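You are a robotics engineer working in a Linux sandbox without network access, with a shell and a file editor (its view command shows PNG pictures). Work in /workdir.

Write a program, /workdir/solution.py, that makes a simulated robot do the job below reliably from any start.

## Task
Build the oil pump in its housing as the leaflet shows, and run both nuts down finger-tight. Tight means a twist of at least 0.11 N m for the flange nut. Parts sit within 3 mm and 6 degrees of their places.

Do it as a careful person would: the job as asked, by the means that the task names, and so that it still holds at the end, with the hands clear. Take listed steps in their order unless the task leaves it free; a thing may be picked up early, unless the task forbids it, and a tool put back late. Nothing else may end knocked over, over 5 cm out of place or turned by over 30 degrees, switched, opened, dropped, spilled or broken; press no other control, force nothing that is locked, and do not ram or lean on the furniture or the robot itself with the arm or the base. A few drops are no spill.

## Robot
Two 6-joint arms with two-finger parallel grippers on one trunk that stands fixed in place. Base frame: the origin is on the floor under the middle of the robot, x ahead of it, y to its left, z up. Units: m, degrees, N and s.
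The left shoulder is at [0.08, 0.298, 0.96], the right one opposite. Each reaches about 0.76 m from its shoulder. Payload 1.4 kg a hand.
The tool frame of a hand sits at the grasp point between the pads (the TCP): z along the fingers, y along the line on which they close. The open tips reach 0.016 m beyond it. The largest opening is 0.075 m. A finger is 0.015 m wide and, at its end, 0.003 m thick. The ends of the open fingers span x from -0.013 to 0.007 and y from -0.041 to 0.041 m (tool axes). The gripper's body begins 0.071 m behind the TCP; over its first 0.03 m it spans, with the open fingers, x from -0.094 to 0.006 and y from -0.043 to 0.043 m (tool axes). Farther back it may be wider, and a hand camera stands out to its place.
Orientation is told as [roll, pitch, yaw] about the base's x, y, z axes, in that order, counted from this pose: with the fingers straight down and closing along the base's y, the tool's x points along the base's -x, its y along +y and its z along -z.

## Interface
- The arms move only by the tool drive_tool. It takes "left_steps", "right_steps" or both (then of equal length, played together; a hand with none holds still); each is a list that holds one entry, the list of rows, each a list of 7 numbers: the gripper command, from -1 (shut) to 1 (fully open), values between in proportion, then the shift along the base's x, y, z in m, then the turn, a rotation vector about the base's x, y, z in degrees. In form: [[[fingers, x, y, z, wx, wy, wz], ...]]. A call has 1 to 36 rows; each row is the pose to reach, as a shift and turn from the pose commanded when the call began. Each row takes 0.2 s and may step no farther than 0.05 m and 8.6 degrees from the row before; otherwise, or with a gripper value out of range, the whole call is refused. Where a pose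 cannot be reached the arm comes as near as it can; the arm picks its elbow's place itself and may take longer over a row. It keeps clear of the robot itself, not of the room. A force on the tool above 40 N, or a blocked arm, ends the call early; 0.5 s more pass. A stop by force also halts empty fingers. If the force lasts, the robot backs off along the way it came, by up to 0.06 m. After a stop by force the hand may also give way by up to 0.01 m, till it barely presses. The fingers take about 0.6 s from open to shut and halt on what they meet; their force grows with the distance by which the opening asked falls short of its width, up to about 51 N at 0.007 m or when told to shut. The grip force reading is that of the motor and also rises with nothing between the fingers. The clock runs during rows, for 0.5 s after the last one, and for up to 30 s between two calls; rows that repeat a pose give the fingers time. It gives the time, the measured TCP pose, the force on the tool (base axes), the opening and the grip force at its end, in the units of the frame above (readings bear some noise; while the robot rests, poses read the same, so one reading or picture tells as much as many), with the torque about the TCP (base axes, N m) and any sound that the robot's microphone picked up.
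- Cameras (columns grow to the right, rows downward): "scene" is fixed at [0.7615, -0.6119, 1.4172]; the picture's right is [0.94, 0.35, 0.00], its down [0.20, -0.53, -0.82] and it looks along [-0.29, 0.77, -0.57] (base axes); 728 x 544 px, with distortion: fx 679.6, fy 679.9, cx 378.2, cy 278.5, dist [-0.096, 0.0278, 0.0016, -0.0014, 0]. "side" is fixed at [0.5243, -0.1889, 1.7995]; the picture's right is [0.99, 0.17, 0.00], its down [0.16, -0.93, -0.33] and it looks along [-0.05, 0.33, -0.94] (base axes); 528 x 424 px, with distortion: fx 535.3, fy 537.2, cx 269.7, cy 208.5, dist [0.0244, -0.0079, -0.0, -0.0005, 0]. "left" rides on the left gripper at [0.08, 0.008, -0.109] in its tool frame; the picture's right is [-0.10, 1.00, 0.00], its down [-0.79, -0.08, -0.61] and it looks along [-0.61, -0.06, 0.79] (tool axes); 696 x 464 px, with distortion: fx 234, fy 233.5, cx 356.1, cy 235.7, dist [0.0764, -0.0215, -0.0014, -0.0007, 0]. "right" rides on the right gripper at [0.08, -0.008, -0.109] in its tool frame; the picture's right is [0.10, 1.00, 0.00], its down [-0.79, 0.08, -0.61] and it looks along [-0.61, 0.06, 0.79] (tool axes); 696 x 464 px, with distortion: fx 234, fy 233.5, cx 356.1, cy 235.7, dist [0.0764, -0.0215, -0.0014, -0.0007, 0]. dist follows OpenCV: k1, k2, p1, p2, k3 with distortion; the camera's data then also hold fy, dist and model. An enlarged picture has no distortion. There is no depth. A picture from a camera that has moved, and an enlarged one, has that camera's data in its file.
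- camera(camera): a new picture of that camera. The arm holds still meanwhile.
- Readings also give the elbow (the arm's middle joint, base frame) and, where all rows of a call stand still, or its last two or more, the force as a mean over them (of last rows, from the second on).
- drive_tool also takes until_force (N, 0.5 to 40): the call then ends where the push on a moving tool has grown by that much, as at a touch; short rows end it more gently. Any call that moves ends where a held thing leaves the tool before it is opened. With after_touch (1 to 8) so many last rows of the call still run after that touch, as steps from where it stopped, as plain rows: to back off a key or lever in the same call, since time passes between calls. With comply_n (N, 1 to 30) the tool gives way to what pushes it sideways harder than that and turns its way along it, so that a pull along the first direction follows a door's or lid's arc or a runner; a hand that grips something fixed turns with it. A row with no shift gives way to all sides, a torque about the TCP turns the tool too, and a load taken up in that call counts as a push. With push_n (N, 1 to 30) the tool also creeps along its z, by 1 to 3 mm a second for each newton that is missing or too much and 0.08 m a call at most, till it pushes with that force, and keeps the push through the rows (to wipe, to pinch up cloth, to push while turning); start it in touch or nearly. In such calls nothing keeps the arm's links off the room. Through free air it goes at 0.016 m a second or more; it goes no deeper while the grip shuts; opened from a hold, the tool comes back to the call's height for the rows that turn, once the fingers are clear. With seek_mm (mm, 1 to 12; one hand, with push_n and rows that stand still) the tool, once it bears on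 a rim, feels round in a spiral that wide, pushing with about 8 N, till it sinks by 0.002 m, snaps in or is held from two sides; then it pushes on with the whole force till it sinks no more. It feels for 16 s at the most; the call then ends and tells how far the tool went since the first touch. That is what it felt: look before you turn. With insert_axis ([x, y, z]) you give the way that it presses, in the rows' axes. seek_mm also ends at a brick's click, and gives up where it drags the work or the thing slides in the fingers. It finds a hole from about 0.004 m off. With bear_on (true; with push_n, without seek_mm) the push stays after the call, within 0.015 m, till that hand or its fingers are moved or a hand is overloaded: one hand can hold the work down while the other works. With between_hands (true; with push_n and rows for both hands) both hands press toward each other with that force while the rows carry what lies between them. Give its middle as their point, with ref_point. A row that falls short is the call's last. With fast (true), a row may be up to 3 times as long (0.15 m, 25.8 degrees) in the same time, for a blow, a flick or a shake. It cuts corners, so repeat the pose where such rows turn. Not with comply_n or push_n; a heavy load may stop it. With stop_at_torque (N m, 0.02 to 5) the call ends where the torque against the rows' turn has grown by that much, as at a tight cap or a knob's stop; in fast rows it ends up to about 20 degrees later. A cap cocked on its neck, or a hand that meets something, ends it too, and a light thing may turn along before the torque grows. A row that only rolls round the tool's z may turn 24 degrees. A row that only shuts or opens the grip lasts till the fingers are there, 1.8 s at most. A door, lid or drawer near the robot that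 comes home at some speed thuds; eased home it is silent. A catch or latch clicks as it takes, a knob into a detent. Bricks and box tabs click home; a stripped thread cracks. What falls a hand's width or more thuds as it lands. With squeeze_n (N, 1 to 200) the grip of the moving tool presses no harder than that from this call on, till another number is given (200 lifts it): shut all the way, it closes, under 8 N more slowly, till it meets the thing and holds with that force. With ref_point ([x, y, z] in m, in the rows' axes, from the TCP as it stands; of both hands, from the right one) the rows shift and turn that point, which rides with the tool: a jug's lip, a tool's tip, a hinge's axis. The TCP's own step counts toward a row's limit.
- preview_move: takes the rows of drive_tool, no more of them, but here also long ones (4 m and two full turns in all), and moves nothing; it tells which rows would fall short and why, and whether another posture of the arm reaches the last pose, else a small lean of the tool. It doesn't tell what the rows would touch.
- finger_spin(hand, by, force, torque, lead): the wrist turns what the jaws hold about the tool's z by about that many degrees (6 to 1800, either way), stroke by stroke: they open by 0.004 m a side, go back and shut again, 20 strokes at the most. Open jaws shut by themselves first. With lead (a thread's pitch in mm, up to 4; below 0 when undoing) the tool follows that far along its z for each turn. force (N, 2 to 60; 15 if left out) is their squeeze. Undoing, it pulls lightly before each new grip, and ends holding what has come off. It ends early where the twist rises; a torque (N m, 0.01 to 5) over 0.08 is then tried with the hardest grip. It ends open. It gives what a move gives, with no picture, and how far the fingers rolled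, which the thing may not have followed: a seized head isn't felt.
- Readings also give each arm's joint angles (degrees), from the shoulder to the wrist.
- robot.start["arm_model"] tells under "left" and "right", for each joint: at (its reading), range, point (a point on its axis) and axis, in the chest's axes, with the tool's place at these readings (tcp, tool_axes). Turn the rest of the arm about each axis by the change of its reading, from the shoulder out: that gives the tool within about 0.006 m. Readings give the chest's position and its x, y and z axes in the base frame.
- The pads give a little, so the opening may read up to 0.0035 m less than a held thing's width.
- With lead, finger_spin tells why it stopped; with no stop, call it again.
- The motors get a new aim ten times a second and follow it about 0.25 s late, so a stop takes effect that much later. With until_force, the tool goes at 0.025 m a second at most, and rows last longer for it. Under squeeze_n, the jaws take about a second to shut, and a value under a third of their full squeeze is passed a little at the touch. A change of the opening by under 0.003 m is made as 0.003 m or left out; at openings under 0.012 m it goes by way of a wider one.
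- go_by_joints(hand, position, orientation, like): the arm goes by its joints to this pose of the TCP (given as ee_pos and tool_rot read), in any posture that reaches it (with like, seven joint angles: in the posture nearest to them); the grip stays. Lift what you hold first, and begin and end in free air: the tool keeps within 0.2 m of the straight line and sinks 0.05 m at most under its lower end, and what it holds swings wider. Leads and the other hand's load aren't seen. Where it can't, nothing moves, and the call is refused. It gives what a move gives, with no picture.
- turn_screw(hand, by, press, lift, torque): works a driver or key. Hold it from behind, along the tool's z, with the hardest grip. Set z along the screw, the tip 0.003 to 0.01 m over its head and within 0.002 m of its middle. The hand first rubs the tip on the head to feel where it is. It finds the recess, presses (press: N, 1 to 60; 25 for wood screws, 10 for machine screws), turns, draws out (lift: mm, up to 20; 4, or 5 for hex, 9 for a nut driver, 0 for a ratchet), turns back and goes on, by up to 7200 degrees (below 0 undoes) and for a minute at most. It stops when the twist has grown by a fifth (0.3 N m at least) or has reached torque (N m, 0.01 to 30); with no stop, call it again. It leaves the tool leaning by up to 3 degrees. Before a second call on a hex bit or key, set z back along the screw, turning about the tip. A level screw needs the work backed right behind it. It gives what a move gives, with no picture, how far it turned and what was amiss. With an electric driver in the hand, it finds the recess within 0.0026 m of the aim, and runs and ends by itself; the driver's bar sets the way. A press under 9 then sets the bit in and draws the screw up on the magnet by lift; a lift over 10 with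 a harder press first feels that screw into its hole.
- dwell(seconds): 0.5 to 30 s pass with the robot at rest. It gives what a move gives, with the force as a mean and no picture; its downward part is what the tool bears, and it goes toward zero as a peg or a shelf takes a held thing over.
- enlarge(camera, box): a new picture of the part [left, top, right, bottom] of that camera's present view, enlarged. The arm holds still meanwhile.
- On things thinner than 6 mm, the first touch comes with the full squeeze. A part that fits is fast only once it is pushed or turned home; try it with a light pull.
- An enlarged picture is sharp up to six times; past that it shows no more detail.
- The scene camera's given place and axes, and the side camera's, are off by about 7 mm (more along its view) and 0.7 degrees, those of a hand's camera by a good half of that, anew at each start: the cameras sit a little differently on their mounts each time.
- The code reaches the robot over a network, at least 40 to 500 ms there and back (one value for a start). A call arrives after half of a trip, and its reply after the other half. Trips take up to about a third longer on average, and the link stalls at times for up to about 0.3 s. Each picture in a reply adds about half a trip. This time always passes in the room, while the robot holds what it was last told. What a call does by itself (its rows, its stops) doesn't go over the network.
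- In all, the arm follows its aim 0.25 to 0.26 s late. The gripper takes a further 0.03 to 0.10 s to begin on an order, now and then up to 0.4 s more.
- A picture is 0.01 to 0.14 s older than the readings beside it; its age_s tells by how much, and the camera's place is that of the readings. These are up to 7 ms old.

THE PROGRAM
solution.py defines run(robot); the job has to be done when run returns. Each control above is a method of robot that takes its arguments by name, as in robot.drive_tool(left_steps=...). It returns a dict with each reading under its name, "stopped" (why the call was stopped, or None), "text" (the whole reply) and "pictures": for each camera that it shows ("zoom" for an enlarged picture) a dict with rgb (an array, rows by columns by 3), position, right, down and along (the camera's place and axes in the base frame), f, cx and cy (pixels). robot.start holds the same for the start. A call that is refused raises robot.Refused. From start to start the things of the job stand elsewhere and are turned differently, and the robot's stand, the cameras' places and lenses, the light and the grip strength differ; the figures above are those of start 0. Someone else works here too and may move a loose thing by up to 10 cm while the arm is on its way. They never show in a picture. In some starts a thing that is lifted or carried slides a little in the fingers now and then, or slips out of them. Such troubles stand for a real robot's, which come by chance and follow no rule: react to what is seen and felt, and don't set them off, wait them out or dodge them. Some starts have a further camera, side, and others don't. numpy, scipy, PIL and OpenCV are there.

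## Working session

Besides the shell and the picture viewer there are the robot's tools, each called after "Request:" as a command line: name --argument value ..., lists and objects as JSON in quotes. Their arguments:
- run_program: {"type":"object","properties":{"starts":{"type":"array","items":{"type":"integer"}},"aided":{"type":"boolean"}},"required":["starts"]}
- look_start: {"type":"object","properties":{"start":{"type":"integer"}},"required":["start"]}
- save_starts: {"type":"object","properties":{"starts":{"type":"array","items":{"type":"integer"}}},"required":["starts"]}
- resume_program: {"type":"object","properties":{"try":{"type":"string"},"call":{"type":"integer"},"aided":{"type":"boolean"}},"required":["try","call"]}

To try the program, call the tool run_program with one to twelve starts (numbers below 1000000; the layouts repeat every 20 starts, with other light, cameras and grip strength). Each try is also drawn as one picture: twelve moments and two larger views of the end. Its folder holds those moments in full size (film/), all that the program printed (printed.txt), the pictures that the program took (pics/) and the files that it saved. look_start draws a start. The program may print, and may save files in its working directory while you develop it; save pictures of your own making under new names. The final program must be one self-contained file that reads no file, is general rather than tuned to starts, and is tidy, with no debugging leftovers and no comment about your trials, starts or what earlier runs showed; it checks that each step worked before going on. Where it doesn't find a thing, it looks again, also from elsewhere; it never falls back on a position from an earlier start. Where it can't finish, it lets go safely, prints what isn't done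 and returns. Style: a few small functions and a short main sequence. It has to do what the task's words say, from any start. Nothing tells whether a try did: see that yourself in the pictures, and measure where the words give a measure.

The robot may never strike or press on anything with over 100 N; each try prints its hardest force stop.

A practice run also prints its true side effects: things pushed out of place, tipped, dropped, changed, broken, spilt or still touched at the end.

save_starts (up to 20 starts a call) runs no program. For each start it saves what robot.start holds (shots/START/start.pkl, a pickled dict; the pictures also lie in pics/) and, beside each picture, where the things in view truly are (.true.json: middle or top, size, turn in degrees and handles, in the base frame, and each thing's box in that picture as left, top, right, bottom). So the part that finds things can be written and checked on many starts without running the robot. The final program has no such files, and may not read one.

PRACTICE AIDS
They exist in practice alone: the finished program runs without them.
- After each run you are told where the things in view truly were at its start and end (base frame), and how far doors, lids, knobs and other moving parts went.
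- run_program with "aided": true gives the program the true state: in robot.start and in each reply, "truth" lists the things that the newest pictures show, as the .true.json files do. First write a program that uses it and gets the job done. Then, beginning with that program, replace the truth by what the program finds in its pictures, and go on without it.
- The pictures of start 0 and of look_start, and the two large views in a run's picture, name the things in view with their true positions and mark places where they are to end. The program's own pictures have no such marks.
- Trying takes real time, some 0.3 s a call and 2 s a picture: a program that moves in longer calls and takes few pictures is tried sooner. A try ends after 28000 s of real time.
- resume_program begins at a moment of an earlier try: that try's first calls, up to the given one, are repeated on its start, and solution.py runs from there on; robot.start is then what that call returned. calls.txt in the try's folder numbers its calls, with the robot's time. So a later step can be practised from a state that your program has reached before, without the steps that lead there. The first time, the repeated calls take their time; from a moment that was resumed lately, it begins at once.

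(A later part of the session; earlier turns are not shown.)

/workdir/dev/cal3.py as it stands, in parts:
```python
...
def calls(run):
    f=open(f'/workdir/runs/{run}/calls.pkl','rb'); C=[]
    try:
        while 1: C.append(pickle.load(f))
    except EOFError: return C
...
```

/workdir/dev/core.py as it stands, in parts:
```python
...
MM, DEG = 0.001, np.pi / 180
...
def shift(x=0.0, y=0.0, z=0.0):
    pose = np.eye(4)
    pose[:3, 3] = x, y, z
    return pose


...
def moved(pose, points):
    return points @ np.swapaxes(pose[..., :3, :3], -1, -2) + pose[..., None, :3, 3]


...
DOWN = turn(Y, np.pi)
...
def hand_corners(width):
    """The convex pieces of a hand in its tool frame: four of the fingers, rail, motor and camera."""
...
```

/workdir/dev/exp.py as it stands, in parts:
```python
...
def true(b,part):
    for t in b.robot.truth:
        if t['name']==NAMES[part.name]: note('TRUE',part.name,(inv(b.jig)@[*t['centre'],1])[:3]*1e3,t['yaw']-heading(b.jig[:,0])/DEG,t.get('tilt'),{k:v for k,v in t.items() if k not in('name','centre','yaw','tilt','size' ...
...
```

Request:
run_program --starts '[302,304,306,308,310,313,315,317]'

```text
start 302: the program ran to its end; ended at 479 s after 287 calls; force stops 0; side effects: none; picture: runs/021_start302/film.png
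truly, at the start (base frame, m): outer rotor middle [0.466, 0.297, 0.75], turned -8.0 degrees; inner rotor middle [0.667, -0.155, 0.774], turned -99.0 degrees; relief plunger middle [0.349, 0.234, 0.75], turned -141.0 degrees; relief spring middle [0.422, 0.015, 0.751], turned -177.0 degrees; pump cover middle [0.486, -0.189, 0.752], turned -45.0 degrees; flange nut middle [0.432, -0.092, 0.745], turned -58.0 degrees; flange nut middle [0.672, -0.068, 0.745], turned -92.0 degrees; panel cover middle [0.49, -0.47, 0.768], turned -90.0 degrees; fan relay middle [0.63, -0.444, 0.764], turned -90.0 degrees; pump relay middle [0.63, -0.496, 0.764], turned -90.0 degrees; fan relay middle [0.63, -0.392, 0.764], turned -90.0 degrees; horn relay middle [0.63, -0.548, 0.764], turned -90.0 degrees
truly, at the end (base frame, m): outer rotor middle [0.52, -0.03, 0.774], turned -90.0 degrees; inner rotor middle [0.52, -0.034, 0.79], turned -93.0 degrees; relief plunger middle [0.349, 0.234, 0.75], turned -141.0 degrees; relief spring middle [0.422, 0.015, 0.751], turned -177.0 degrees; pump cover middle [0.486, -0.189, 0.752], turned -45.0 degrees; flange nut middle [0.432, -0.092, 0.745], turned -58.0 degrees; flange nut middle [0.672, -0.068, 0.745], turned -92.0 degrees; panel cover middle [0.49, -0.47, 0.768], turned -90.0 degrees; pump relay middle [0.63, -0.496, 0.764], turned -90.0 degrees; horn relay middle [0.63, -0.548, 0.764], turned -90.0 degrees; fan relay middle [0.63, -0.444, 0.764], turned -90.0 degrees; fan relay middle [0.63, -0.392, 0.764], turned -90.0 degrees
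(practice: fingers opened on the outer rotor)
Setback: let go for practice
Setback: something has been moved
(practice: fingers opened on the outer rotor)
Setback: let go for practice
(practice: fingers opened on the inner rotor)
Setback: let go for practice
(practice: fingers opened on the inner rotor)
Setback: let go for practice
The pump is built and both nuts are tight.

start 304: the program ran to its end; ended at 598 s after 318 calls; force stops 0; side effects: none; picture: runs/021_start304/film.png
truly, at the start (base frame, m): outer rotor middle [0.57, 0.186, 0.75], turned -2.0 degrees; inner rotor middle [0.531, -0.208, 0.782], turned 28.0 degrees; relief plunger middle [0.517, 0.078, 0.75], turned 1.0 degrees; relief spring middle [0.661, 0.057, 0.751], turned 6.0 degrees; pump cover middle [0.439, -0.014, 0.752], turned -31.0 degrees; flange nut middle [0.569, -0.339, 0.745], turned 43.0 degrees; flange nut middle [0.618, -0.21, 0.745], turned -73.0 degrees; panel cover middle [0.49, -0.57, 0.768], turned -90.0 degrees; fan relay middle [0.63, -0.492, 0.764], turned -90.0 degrees; fan relay middle [0.63, -0.544, 0.764], turned -90.0 degrees
truly, at the end (base frame, m): outer rotor middle [0.52, -0.13, 0.774], turned -17.0 degrees; inner rotor middle [0.52, -0.134, 0.79], turned -89.0 degrees; relief plunger middle [0.517, 0.078, 0.75], turned 1.0 degrees; relief spring middle [0.661, 0.057, 0.751], turned 6.0 degrees; pump cover middle [0.439, -0.014, 0.752], turned -31.0 degrees; flange nut middle [0.569, -0.339, 0.745], turned 43.0 degrees; flange nut middle [0.618, -0.21, 0.745], turned -73.0 degrees; panel cover middle [0.49, -0.57, 0.768], turned -90.0 degrees; fan relay middle [0.63, -0.492, 0.764], turned -90.0 degrees; fan relay middle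 [0.63, -0.544, 0.764], turned -90.0 degrees; pump relay middle [0.63, -0.596, 0.764], turned -90.0 degrees; horn relay middle [0.63, -0.648, 0.764], turned -90.0 degrees
(practice: side camera hidden)
(practice: fingers opened on the outer rotor)
Setback: let go for practice
(practice: fingers opened on the outer rotor)
Setback: let go for practice
(practice: fingers opened on the inner rotor)
Setback: let go for practice
(practice: fingers opened on the inner rotor)
Setback: let go for practice
The pump is built and both nuts are tight.

start 306: the program ran to its end; ended at 586 s after 298 calls; force stops 0; side effects: none; picture: runs/021_start306/film.png
truly, at the start (base frame, m): outer rotor middle [0.581, -0.236, 0.75], turned -61.0 degrees; inner rotor middle [0.519, 0.189, 0.774], turned -170.0 degrees; relief plunger middle [0.437, -0.033, 0.75], turned 127.0 degrees; relief spring middle [0.4, 0.018, 0.751], turned 89.0 degrees; pump cover middle [0.4, -0.155, 0.752], turned 147.0 degrees; flange nut middle [0.556, -0.391, 0.745], turned 20.0 degrees; flange nut middle [0.516, -0.181, 0.745], turned 11.0 degrees; panel cover middle [0.49, -0.52, 0.768], turned -90.0 degrees; fan relay middle [0.63, -0.442, 0.764], turned -90.0 degrees; fan relay middle [0.63, -0.494, 0.764], turned -90.0 degrees
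truly, at the end (base frame, m): outer rotor middle [0.52, -0.08, 0.774], turned -90.0 degrees; inner rotor middle [0.52, -0.084, 0.79], turned 178.0 degrees; relief plunger middle [0.437, -0.033, 0.75], turned 127.0 degrees; relief spring middle [0.4, 0.018, 0.751], turned 89.0 degrees; pump cover middle [0.4, -0.155, 0.752], turned 147.0 degrees; flange nut middle [0.556, -0.391, 0.745], turned 20.0 degrees; flange nut middle [0.516, -0.181, 0.745], turned 11.0 degrees; panel cover middle [0.49, -0.52, 0.768], turned -90.0 degrees; fan relay middle [0.63, -0.494, 0.764], turned -90.0 degrees; fan relay middle [0.63, -0.442, 0.764], turned -90.0 degrees; pump relay middle [0.63, -0.546, 0.764], turned -90.0 degrees; horn relay middle [0.63, -0.598, 0.764], turned -90.0 degrees
(practice: fingers opened on the outer rotor)
Setback: let go for practice
(practice: fingers opened on the outer rotor)
Setback: let go for practice
(practice: fingers opened on the inner rotor)
Setback: let go for practice
(practice: fingers opened on the inner rotor)
Setback: let go for practice
The pump is built and both nuts are tight.

start 308: the program ran to its end; ended at 529 s after 272 calls; force stops 0; side effects: none; picture: runs/021_start308/film.png
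truly, at the start (base frame, m): outer rotor middle [0.358, 0.14, 0.75], turned -106.0 degrees; inner rotor middle [0.669, -0.093, 0.774], turned -99.0 degrees; relief plunger middle [0.502, 0.146, 0.75], turned 104.0 degrees; relief spring middle [0.602, 0.023, 0.751], turned -113.0 degrees; pump cover middle [0.348, 0.024, 0.752], turned -50.0 degrees; flange nut middle [0.642, -0.156, 0.745], turned 82.0 degrees; flange nut middle [0.453, -0.034, 0.745], turned -122.0 degrees; panel cover middle [0.49, -0.47, 0.768], turned -90.0 degrees; fan relay middle [0.63, -0.444, 0.764], turned -90.0 degrees; fan relay middle [0.63, -0.392, 0.764], turned -90.0 degrees; pump relay middle [0.63, -0.496, 0.764], turned -90.0 degrees; horn relay middle [0.63, -0.548, 0.764], turned -90.0 degrees
truly, at the end (base frame, m): outer rotor middle [0.52, -0.03, 0.774], turned -90.0 degrees; inner rotor middle [0.52, -0.034, 0.79], turned 178.0 degrees; relief plunger middle [0.502, 0.146, 0.75], turned 104.0 degrees; relief spring middle [0.602, 0.023, 0.751], turned -113.0 degrees; pump cover middle [0.348, 0.024, 0.752], turned -50.0 degrees; flange nut middle [0.642, -0.156, 0.745], turned 82.0 degrees; flange nut middle [0.453, -0.034, 0.745], turned -122.0 degrees; panel cover middle [0.49, -0.47, 0.768], turned -90.0 degrees; pump relay middle [0.63, -0.496, 0.764], turned -90.0 degrees; fan relay middle [0.63, -0.444, 0.764], turned -90.0 degrees; horn relay middle [0.63, -0.548, 0.764], turned -90.0 degrees; fan relay middle [0.63, -0.392, 0.764], turned -90.0 degrees
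(practice: fingers opened on the outer rotor)
Setback: let go for practice
(practice: fingers opened on the inner rotor)
Setback: let go for practice
(practice: fingers opened on the inner rotor)
Setback: let go for practice
The pump is built and both nuts are tight.

start 310: the program ran to its end; ended at 391 s after 240 calls; force stops 0; side effects: none; picture: runs/021_start310/film.png
truly, at the start (base frame, m): outer rotor middle [0.425, 0.131, 0.75], turned 42.0 degrees; inner rotor middle [0.349, -0.191, 0.774], turned -150.0 degrees; relief plunger middle [0.432, -0.232, 0.75], turned 155.0 degrees; relief spring middle [0.555, 0.11, 0.751], turned -142.0 degrees; pump cover middle [0.618, -0.259, 0.752], turned 84.0 degrees; flange nut middle [0.485, 0.031, 0.745], turned -112.0 degrees; flange nut middle [0.385, -0.298, 0.745], turned 1.0 degrees; panel cover middle [0.49, -0.57, 0.768], turned -90.0 degrees
truly, at the end (base frame, m): outer rotor middle [0.52, -0.13, 0.774], turned 54.0 degrees; inner rotor middle [0.412, -0.216, 0.753], turned -103.0 degrees; relief plunger middle [0.432, -0.238, 0.75], turned 150.0 degrees; relief spring middle [0.555, 0.11, 0.751], turned -142.0 degrees; pump cover middle [0.618, -0.259, 0.752], turned 84.0 degrees; flange nut middle [0.485, 0.031, 0.745], turned -112.0 degrees; flange nut middle [0.385, -0.298, 0.745], turned 1.0 degrees; panel cover middle [0.49, -0.57, 0.768], turned -90.0 degrees; fan relay middle [0.63, -0.492, 0.764], turned -90.0 degrees; fan relay middle [0.63, -0.544, 0.764], turned -90.0 degrees; pump relay middle [0.63, -0.596, 0.764], turned -90.0 degrees; horn relay middle [0.63, -0.648, 0.764], turned -90.0 degrees
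(practice: fingers opened on the outer rotor)
Setback: let go for practice
(practice: fingers opened on the outer rotor)
Setback: let go for practice
(practice: fingers opened on the inner rotor)
Setback: let go for practice
Setback: the inner rotor cannot be gripped where it is
Setback: the inner rotor cannot be gripped where it is
Setback: the inner rotor cannot be gripped where it is
Setback: the inner rotor cannot be gripped where it is
Setback: the inner rotor cannot be gripped where it is
Setback: the inner rotor cannot be gripped where it is
Setback: the inner rotor cannot be gripped where it is
Setback: the inner rotor cannot be gripped where it is
Setback: the inner rotor cannot be gripped where it is
Not done: fit the inner rotor.

start 313: the program ran to its end; ended at 368 s after 189 calls; force stops 0; side effects: none; picture: runs/021_start313/film.png
truly, at the start (base frame, m): outer rotor middle [0.376, 0.196, 0.75], turned -31.0 degrees; inner rotor middle [0.638, -0.268, 0.774], turned -101.0 degrees; relief plunger middle [0.39, -0.024, 0.75], turned 54.0 degrees; relief spring middle [0.387, 0.299, 0.751], turned -111.0 degrees; pump cover middle [0.517, -0.178, 0.752], turned -130.0 degrees; flange nut middle [0.327, -0.098, 0.745], turned 93.0 degrees; flange nut middle [0.418, 0.063, 0.745], turned -71.0 degrees; panel cover middle [0.49, -0.47, 0.768], turned -90.0 degrees; fan relay middle [0.63, -0.444, 0.764], turned -90.0 degrees; pump relay middle [0.63, -0.496, 0.764], turned -90.0 degrees; fan relay middle [0.63, -0.392, 0.764], turned -90.0 degrees; horn relay middle [0.63, -0.548, 0.764], turned -90.0 degrees
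truly, at the end (base frame, m): outer rotor middle [0.52, -0.03, 0.774], turned -19.0 degrees; inner rotor middle [0.52, -0.034, 0.79], turned -90.0 degrees; relief plunger middle [0.39, -0.024, 0.75], turned 54.0 degrees; relief spring middle [0.387, 0.299, 0.751], turned -111.0 degrees; pump cover middle [0.517, -0.178, 0.752], turned -130.0 degrees; flange nut middle [0.327, -0.098, 0.745], turned 93.0 degrees; flange nut middle [0.418, 0.063, 0.745], turned -71.0 degrees; panel cover middle [0.49, -0.47, 0.768], turned -90.0 degrees; pump relay middle [0.63, -0.496, 0.764], turned -90.0 degrees; horn relay middle [0.63, -0.548, 0.764], turned -90.0 degrees; fan relay middle [0.63, -0.444, 0.764], turned -90.0 degrees; fan relay middle [0.63, -0.392, 0.764], turned -90.0 degrees
(practice: fingers opened on the outer rotor)
Setback: let go for practice
(practice: fingers opened on the outer rotor)
Setback: let go for practice
The pump is built and both nuts are tight.

start 315: the program ran to its end; ended at 496 s after 289 calls; force stops 0; side effects: none; picture: runs/021_start315/film.png
truly, at the start (base frame, m): outer rotor middle [0.479, 0.214, 0.75], turned 144.0 degrees; inner rotor middle [0.467, -0.198, 0.774], turned 2.0 degrees; relief plunger middle [0.446, -0.15, 0.75], turned 145.0 degrees; relief spring middle [0.441, 0.063, 0.751], turned -171.0 degrees; pump cover middle [0.635, -0.137, 0.752], turned 155.0 degrees; flange nut middle [0.609, -0.263, 0.745], turned -156.0 degrees; flange nut middle [0.423, -0.099, 0.745], turned 116.0 degrees; panel cover middle [0.49, -0.47, 0.768], turned -90.0 degrees; pump relay middle [0.63, -0.496, 0.764], turned -90.0 degrees; fan relay middle [0.63, -0.444, 0.764], turned -90.0 degrees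; horn relay middle [0.63, -0.548, 0.764], turned -90.0 degrees; fan relay middle [0.63, -0.392, 0.764], turned -90.0 degrees
truly, at the end (base frame, m): outer rotor middle [0.52, -0.03, 0.774], turned 122.0 degrees; inner rotor middle [0.52, -0.034, 0.79], turned -93.0 degrees; relief plunger middle [0.446, -0.15, 0.75], turned 145.0 degrees; relief spring middle [0.441, 0.063, 0.751], turned -171.0 degrees; pump cover middle [0.635, -0.137, 0.752], turned 155.0 degrees; flange nut middle [0.609, -0.263, 0.745], turned -156.0 degrees; flange nut middle [0.423, -0.099, 0.745], turned 116.0 degrees; panel cover middle [0.499, -0.471, 0.768], turned -90.0 degrees; pump relay middle [0.63, -0.496, 0.764], turned -90.0 degrees; fan relay middle [0.63, -0.444, 0.764], turned -90.0 degrees; horn relay middle [0.63, -0.548, 0.764], turned -90.0 degrees; fan relay middle [0.63, -0.392, 0.764], turned -90.0 degrees
(practice: side camera hidden)
(practice: fingers opened on the outer rotor)
Setback: let go for practice
(practice: fingers opened on the outer rotor)
Setback: let go for practice
(practice: fingers opened on the inner rotor)
Setback: let go for practice
Setback: the inner rotor does not get between the fingers
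The pump is built and both nuts are tight.

start 317: the program ran to its end; ended at 512 s after 282 calls; force stops 0; side effects: none; picture: runs/021_start317/film.png
truly, at the start (base frame, m): outer rotor middle [0.419, -0.032, 0.75], turned -31.0 degrees; inner rotor middle [0.46, -0.173, 0.774], turned 154.0 degrees; relief plunger middle [0.486, 0.24, 0.75], turned 77.0 degrees; relief spring middle [0.571, 0.207, 0.751], turned 99.0 degrees; pump cover middle [0.568, -0.162, 0.752], turned -157.0 degrees; flange nut middle [0.435, -0.269, 0.745], turned 152.0 degrees; flange nut middle [0.344, -0.271, 0.745], turned 173.0 degrees; panel cover middle [0.49, -0.47, 0.768], turned -90.0 degrees; pump relay middle [0.63, -0.496, 0.764], turned -90.0 degrees; fan relay middle [0.63, -0.444, 0.764], turned -90.0 degrees; horn relay middle [0.63, -0.548, 0.764], turned -90.0 degrees; fan relay middle [0.63, -0.392, 0.764], turned -90.0 degrees
truly, at the end (base frame, m): outer rotor middle [0.52, -0.03, 0.774], turned -18.0 degrees; inner rotor middle [0.52, -0.034, 0.79], turned -89.0 degrees; relief plunger middle [0.486, 0.24, 0.75], turned 77.0 degrees; relief spring middle [0.571, 0.207, 0.751], turned 99.0 degrees; pump cover middle [0.568, -0.162, 0.752], turned -157.0 degrees; flange nut middle [0.435, -0.269, 0.745], turned 152.0 degrees; flange nut middle [0.344, -0.271, 0.745], turned 173.0 degrees; panel cover middle [0.49, -0.47, 0.768], turned -90.0 degrees; pump relay middle [0.63, -0.496, 0.764], turned -90.0 degrees; fan relay middle [0.63, -0.444, 0.764], turned -90.0 degrees; horn relay middle [0.63, -0.548, 0.764], turned -90.0 degrees; fan relay middle [0.63, -0.392, 0.764], turned -90.0 degrees
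(practice: fingers opened on the outer rotor)
Setback: let go for practice
(practice: fingers opened on the outer rotor)
Setback: let go for practice
(practice: fingers opened on the inner rotor)
Setback: let go for practice
The pump is built and both nuts are tight.
```

```bash
cd /workdir/runs; grep -E "plan|TROUBLE|AT inner|shut|at grip|set down" 021_start315/log.txt | cut -c1-170 | tail -22; echo; grep -E "plan|TROUBLE|AT " 021_start310/log.txt | cut -c1-150 | tail -12; ls 021_start310/snap | tail -8; ls 021_start315/snap | tr '\n' ' ' | cut -c900-2600
```

```text
[77 141]   AT inner rotor [167.7, -52.6, 34.7] 92.4 0.4
[77 141] plan outer rotor 3.0817 left 252 36 True [ 0.51 -0.03  0.78]
[85 158] at grip [-0.31 -0.03 -0.46 -0.17 -0.03 -0.12]
[86 159] shut 0.0511 [-0.3  -0.04 -0.46 -0.17 -0.03 -0.12]
[88 165] TROUBLE let go for practice
[98 176]   AT inner rotor [167.7, -52.6, 34.7] 92.4 0.4
[98 176] plan outer rotor 2.6088 left 294 36 True [ 0.51 -0.03  0.78]
[107 195] at grip [ 0.31  0.4  -0.25  0.25  0.16  0.15]
[108 197] shut 0.0508 [ 0.36  0.63 -0.23  0.25  0.16  0.18]
[145 259]   AT inner rotor [167.7, -52.6, 34.7] 92.4 0.4
[145 259] plan inner rotor 1.0019 right 24 30 True [ 0.51 -0.03  0.76]
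[154 275] at grip [ 0.58 -0.18 -0.5   0.02  0.    0.13]
[155 276] shut 0.0109 [ 0.58 -0.15 -0.6   0.03  0.02  0.12]
[157 281] TROUBLE let go for practice
[167 292]   AT inner rotor [213.9, -115.0, 12.7] 82.3 90.2
[167 292] plan inner rotor 13.7443 right 318 60 True [ 0.51 -0.03  0.76]
[190 336] at grip [ -7.78   0.23 -16.22  -0.49   2.13  -0.27]
[190 336] TROUBLE the inner rotor does not get between the fingers
[197 344]   AT inner rotor [213.9, -114.9, 12.7] 82.3 90.2
[197 344] plan inner rotor 15.7649 right 318 60 True [ 0.51 -0.03  0.76]
[207 368] at grip [ 0.22 -0.45  0.5   0.34 -0.54 -0.07]
[208 369] shut 0.0109 [ 0.28 -0.82  0.59  0.36 -0.53 -0.13]

[231 306]   AT holder [-150.1, 39.8, 8.1] 180.0 0.1
[231 306] plan inner rotor inf left 0 -42 True [ 0.53 -0.13  0.76]
[231 306] TROUBLE the inner rotor cannot be gripped where it is
[237 306]   AT inner rotor [85.8, -107.3, 12.6] 166.9 90.1
[237 306]   AT plunger [101.0, -86.8, 10.3] 89.4 0.2
[237 306]   AT spring [-240.4, 35.0, 11.0] 90.1 0.8
[237 306]   AT cover [128.7, 97.3, 12.0] 173.9 0.2
[237 306]   AT first nut [168.1, -133.0, 5.7] 92.2 0.3
[237 306]   AT second nut [-160.1, -33.2, 5.6] 98.1 0.3
[237 306]   AT holder [-150.1, 39.8, 8.1] 180.0 0.1
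[237 306] plan inner rotor inf left 0 -42 True [ 0.53 -0.13  0.76]
[237 306] TROUBLE the inner rotor cannot be gripped where it is
0219_recognise_40.jpg
0219_survey.jpg
0225_recognise_40.jpg
0225_survey.jpg
0231_recognise_40.jpg
0231_survey.jpg
0237_recognise_40.jpg
0237_survey.jpg
t_inner_rotor.jpg 0206_refit_inner_rotor.jpg 0215_refit_inner_rotor.jpg 0231_refit_inner_rotor.jpg 0249_refit_inner_rotor.jpg 0257_refit_inner_rotor.jpg 0267_refit_inner_rotor.jpg 0271_refit_inner_rotor.jpg 0284_refit_inner_rotor.jpg 
```

View /workdir/runs/021_start315/film.png

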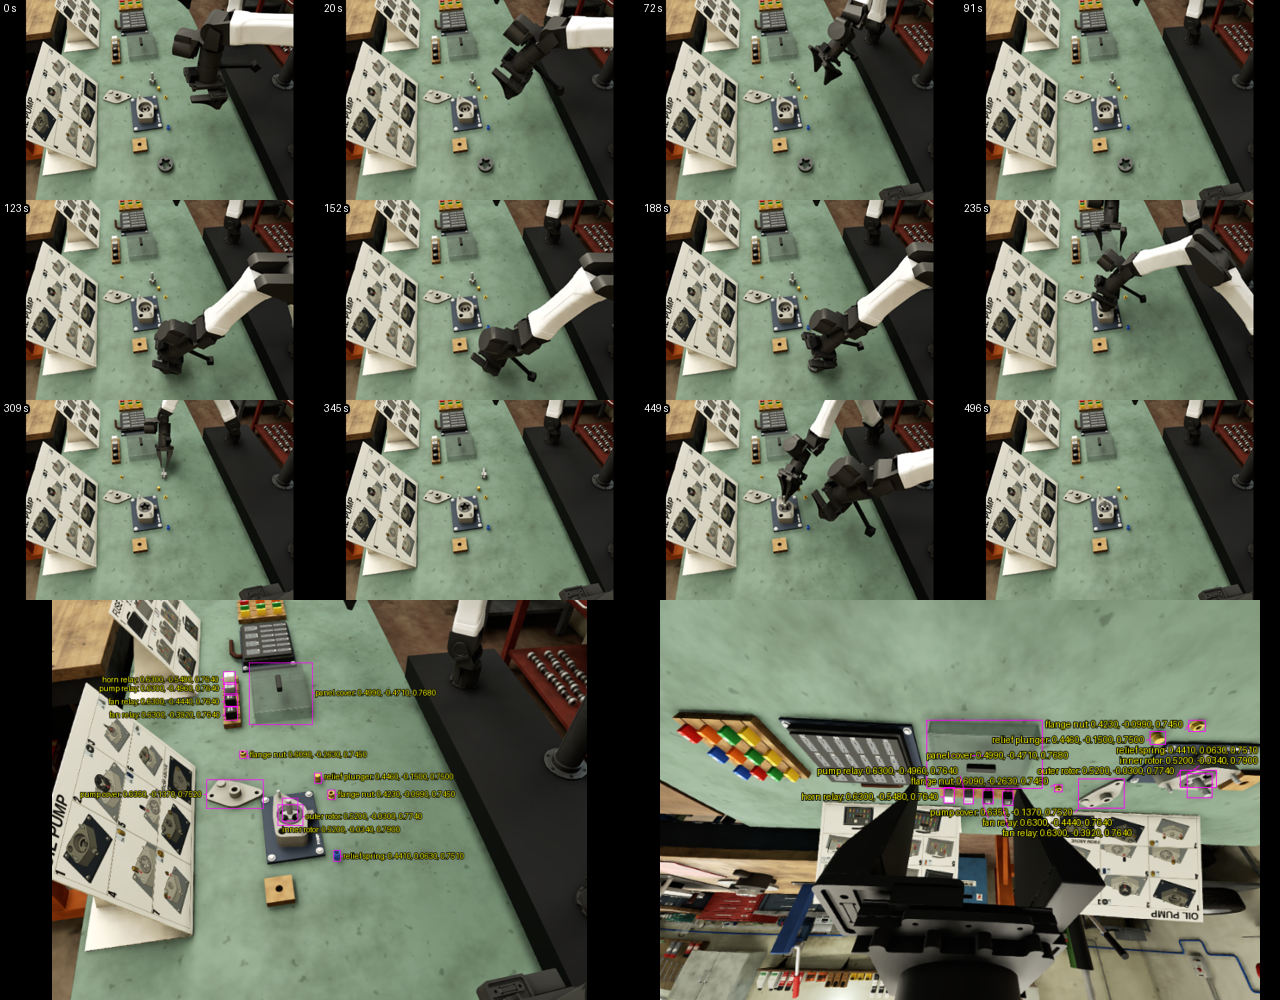

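```bash
cd /workdir/dev; ./lg 021_start315 167 208 "AT|vote|spots|recog|bearing" | cut -c1-150; cat > /tmp/p.py <<'E'
import pickle,numpy as np,json
from core import *
F=open('/workdir/runs/021_start315/calls.pkl','rb'); calls=[]
while True:
    try: calls.append(pickle.load(F))
    except Exception: break
for n in 168,176,180,190,207:
    r=calls[n][2]
    if 'right_ee_pos' not in r: continue
    T=shift(*r['right_ee_pos']); T[:3,:3]=Rotation.from_euler('xyz',r['right_tool_rot'],degrees=True).as_matrix(); T=T@DOWN
    cam=moved(T,hand_corners(0.02)[-1]*MM)
    print(n,r['right_ee_pos'],r['right_tool_rot'],r['right_wrist_force'],cam.min(0).round(3).tolist(),cam.max(0).round(3).tolist())
print([t for t in json.load(open('/workdir/shots/15/pics/000_scene.true.json')) if 'panel' in t['name']] if 1 else '')
E
ls ../shots/15/pics; PYTHONPATH=.:$PYTHONPATH python /tmp/p.py
```

```text
[167 292] plan inner rotor 13.7443 right 318 60 True [ 0.51 -0.03  0.76]
[169 309] lag 0.6223
[169 309] travel right 0.84 [ 1.    2.17  2.95  0.34 -0.01 -0.26]
[172 309] refit inner rotor [0.86] [-0.57 -1.08  1.04  1.09 -0.58  0.27]
[174 313] refit inner rotor [0.88] [ 0.03  0.35 -0.85 -0.71  0.14 -0.21]
[175 314] lag 2.2467
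[176 316] lag 2.5445
[177 317] lag 2.5885
[178 319] lag 2.6824
[179 320] lag 2.6531
[180 322] lag 2.608
[181 323] lag 2.234
[182 324] lag 2.4237
[183 326] lag 2.6134
[184 327] lag 2.535
[185 328] lag 2.3004
[186 330] lag 2.5928
[187 331] lag 2.5886
[188 333] lag 2.4167
[189 334] lag 2.352
[190 336] lag 2.2881
[190 336] at grip [ -7.78   0.23 -16.22  -0.49   2.13  -0.27]
[190 336] TROUBLE the inner rotor does not get between the fingers
[191 343] lag 0.8397
[191 343] travel right 0.84 [ 1.49  1.32 -1.36  0.74 -0.34  0.17]
[197 344] plan inner rotor 15.7649 right 318 60 True [ 0.51 -0.03  0.76]
[199 360] lag 1.783
[199 360] travel right 0.84 [ 8.22 -0.47 12.63 -0.16 -1.89  0.29]
[202 360] refit inner rotor [0.91] [-1.08 -1.91  1.15  0.62 -0.37  0.11]
[203 362] lag 0.3095
[204 364] lag 0.5813
[206 366] refit inner rotor [0.8] [ 0.51  1.73 -0.54 -0.63  0.07  0.08]
[207 368] lag 0.4806
[207 368] at grip [ 0.22 -0.45  0.5   0.34 -0.54 -0.07]
[208 369] shut 0.0109 [ 0.28 -0.82  0.59  0.36 -0.53 -0.13]
000_left.json
000_left.png
000_left.true.json
000_right.json
000_right.png
000_right.true.json
000_scene.json
000_scene.png
000_scene.true.json
000_side.json
000_side.png
000_side.true.json
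168 [0.3068, -0.489, 1.001] [0.0, -17.6, -2.7] [0.2, 0.7, -0.5] [0.166, -0.509, 1.069] [0.208, -0.457, 1.109]
176 [0.4089, -0.2597, 0.7807] [6.7, 32.5, -92.5] [-5.6, 0.9, 13.1] [0.368, -0.273, 0.904] [0.423, -0.224, 0.953]
180 [0.4087, -0.2601, 0.7799] [6.3, 32.2, -92.6] [-6.8, 1.3, 13.8] [0.369, -0.273, 0.903] [0.424, -0.224, 0.952]
190 [0.4092, -0.2602, 0.7795] [6.6, 32.1, -92.6] [-4.0, 0.5, 16.0] [0.368, -0.273, 0.903] [0.424, -0.224, 0.952]
207 [0.401, -0.2585, 0.7636] [3.3, 30.7, -94.3] [-1.3, 0.4, 1.4] [0.368, -0.268, 0.888] [0.423, -0.219, 0.935]Traceback (most recent call last):
  File "/tmp/p.py", line 13, in <module>
    print([t for t in json.load(open('/workdir/shots/15/pics/000_scene.true.json')) if 'panel' in t['name']] if 1 else '')
                                                                                                  ~^^^^^^^^
TypeError: string indices must be integers, not 'str'
```

```bash
cd /workdir/dev; python - <<'E'
import json
d=json.load(open('/workdir/shots/15/pics/000_scene.true.json'))
th=d if isinstance(d,list) else [v for v in d.values() if isinstance(v,list)][0]
for t in th:
    if 'panel' in t['name'] or 'relay' in t['name']: print({k:v for k,v in t.items() if k!='box'})
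E
grep -n "obstacles" ../src/*.py | cut -c1-150
```

```text
{'name': 'panel cover', 'centre': [0.49, -0.47, 0.768], 'size': [0.203, 0.147, 0.056], 'yaw': -90.0, 'tilt': 0, 'foot_top_z': [0.74, 0.796]}
{'name': 'pump relay', 'centre': [0.63, -0.496, 0.764], 'size': [0.024, 0.028, 0.036], 'yaw': -90.0, 'tilt': 0, 'foot_top_z': [0.746, 0.782]}
{'name': 'fan relay', 'centre': [0.63, -0.444, 0.764], 'size': [0.024, 0.028, 0.036], 'yaw': -90.0, 'tilt': 0, 'foot_top_z': [0.746, 0.782]}
{'name': 'horn relay', 'centre': [0.63, -0.548, 0.764], 'size': [0.024, 0.028, 0.036], 'yaw': -90.0, 'tilt': 0, 'foot_top_z': [0.746, 0.782]}
{'name': 'fan relay', 'centre': [0.63, -0.392, 0.764], 'size': [0.024, 0.028, 0.036], 'yaw': -90.0, 'tilt': 0, 'foot_top_z': [0.746, 0.782]}
../src/e_bench.py:45:    def obstacles(self, without=None):
../src/e_bench.py:53:    def clearance(self, obstacles, poses, skin):
../src/e_bench.py:56:        near = obstacles.query(points, distance_upper_bound=0.03)[0] - margin
../src/f_motion.py:26:    start, obstacles = arm.tool, bench.obstacles(arm.part)
../src/f_motion.py:30:        if bench.clearance(obstacles, arm.model.frames((across, 0))[6], skin).min() > 18 * MM:
../src/h_plan.py:17:def grip_costs(bench, part, pose, obstacles, fine=False):
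../src/h_plan.py:25:    clear[usable] = bench.clearance(obstacles, tools[usable], hand_skin(part.width * MM + JAW_GAP))
../src/h_plan.py:39:def turned_stations(bench, part, pose, obstacles, step, fine=False):
../src/h_plan.py:41:    costs, axis = grip_costs(bench, part, pose, obstacles, fine), shift(*np.multiply(part.axis, MM))
../src/h_plan.py:45:def free_spots(bench, part, obstacles):
../src/h_plan.py:49:        if obstacles.query(spot)[0] > part.body.radius + 0.03 and all(norm(spot - other) > 0.11 for other in chosen):
../src/h_plan.py:54:def layovers(bench, part, obstacles):
../src/h_plan.py:57:    for spot in free_spots(bench, part, obstacles):
../src/h_plan.py:58:        stations += turned_stations(bench, part, shift(*spot), obstacles, 12)
../src/h_plan.py:62:            stations.append((pose, grip_costs(bench, part, pose, obstacles)))
../src/h_plan.py:68:    obstacles = bench.obstacles(part)
../src/h_plan.py:70:    take = grip_costs(bench, part, part.pose, obstacles) + off_flats
../src/h_plan.py:71:    goals = seats = turned_stations(bench, part, seat_pose(bench, part, part.release + 6), obstacles,
../src/h_plan.py:74:        stops = layovers(bench, part, obstacles)
../src/i_handle.py:48:    limbs, obstacles = cKDTree(arm.skeleton(arm.angles)), bench.obstacles()
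../src/i_handle.py:53:        free = joint_room(angles) > 5 * DEG and limbs.query(body)[0].min() > 0.12 and obstacles.query(body)[0].min() > 0.05
../src/j_nuts.py:10:    obstacles = cKDTree(np.vstack([bench.obstacles(nut).data, shaft]))
../src/j_nuts.py:11:    costs = grip_costs(bench, nut, seat_pose(bench, nut, NUT_HOME + 5), obstacles, fine=True)
```

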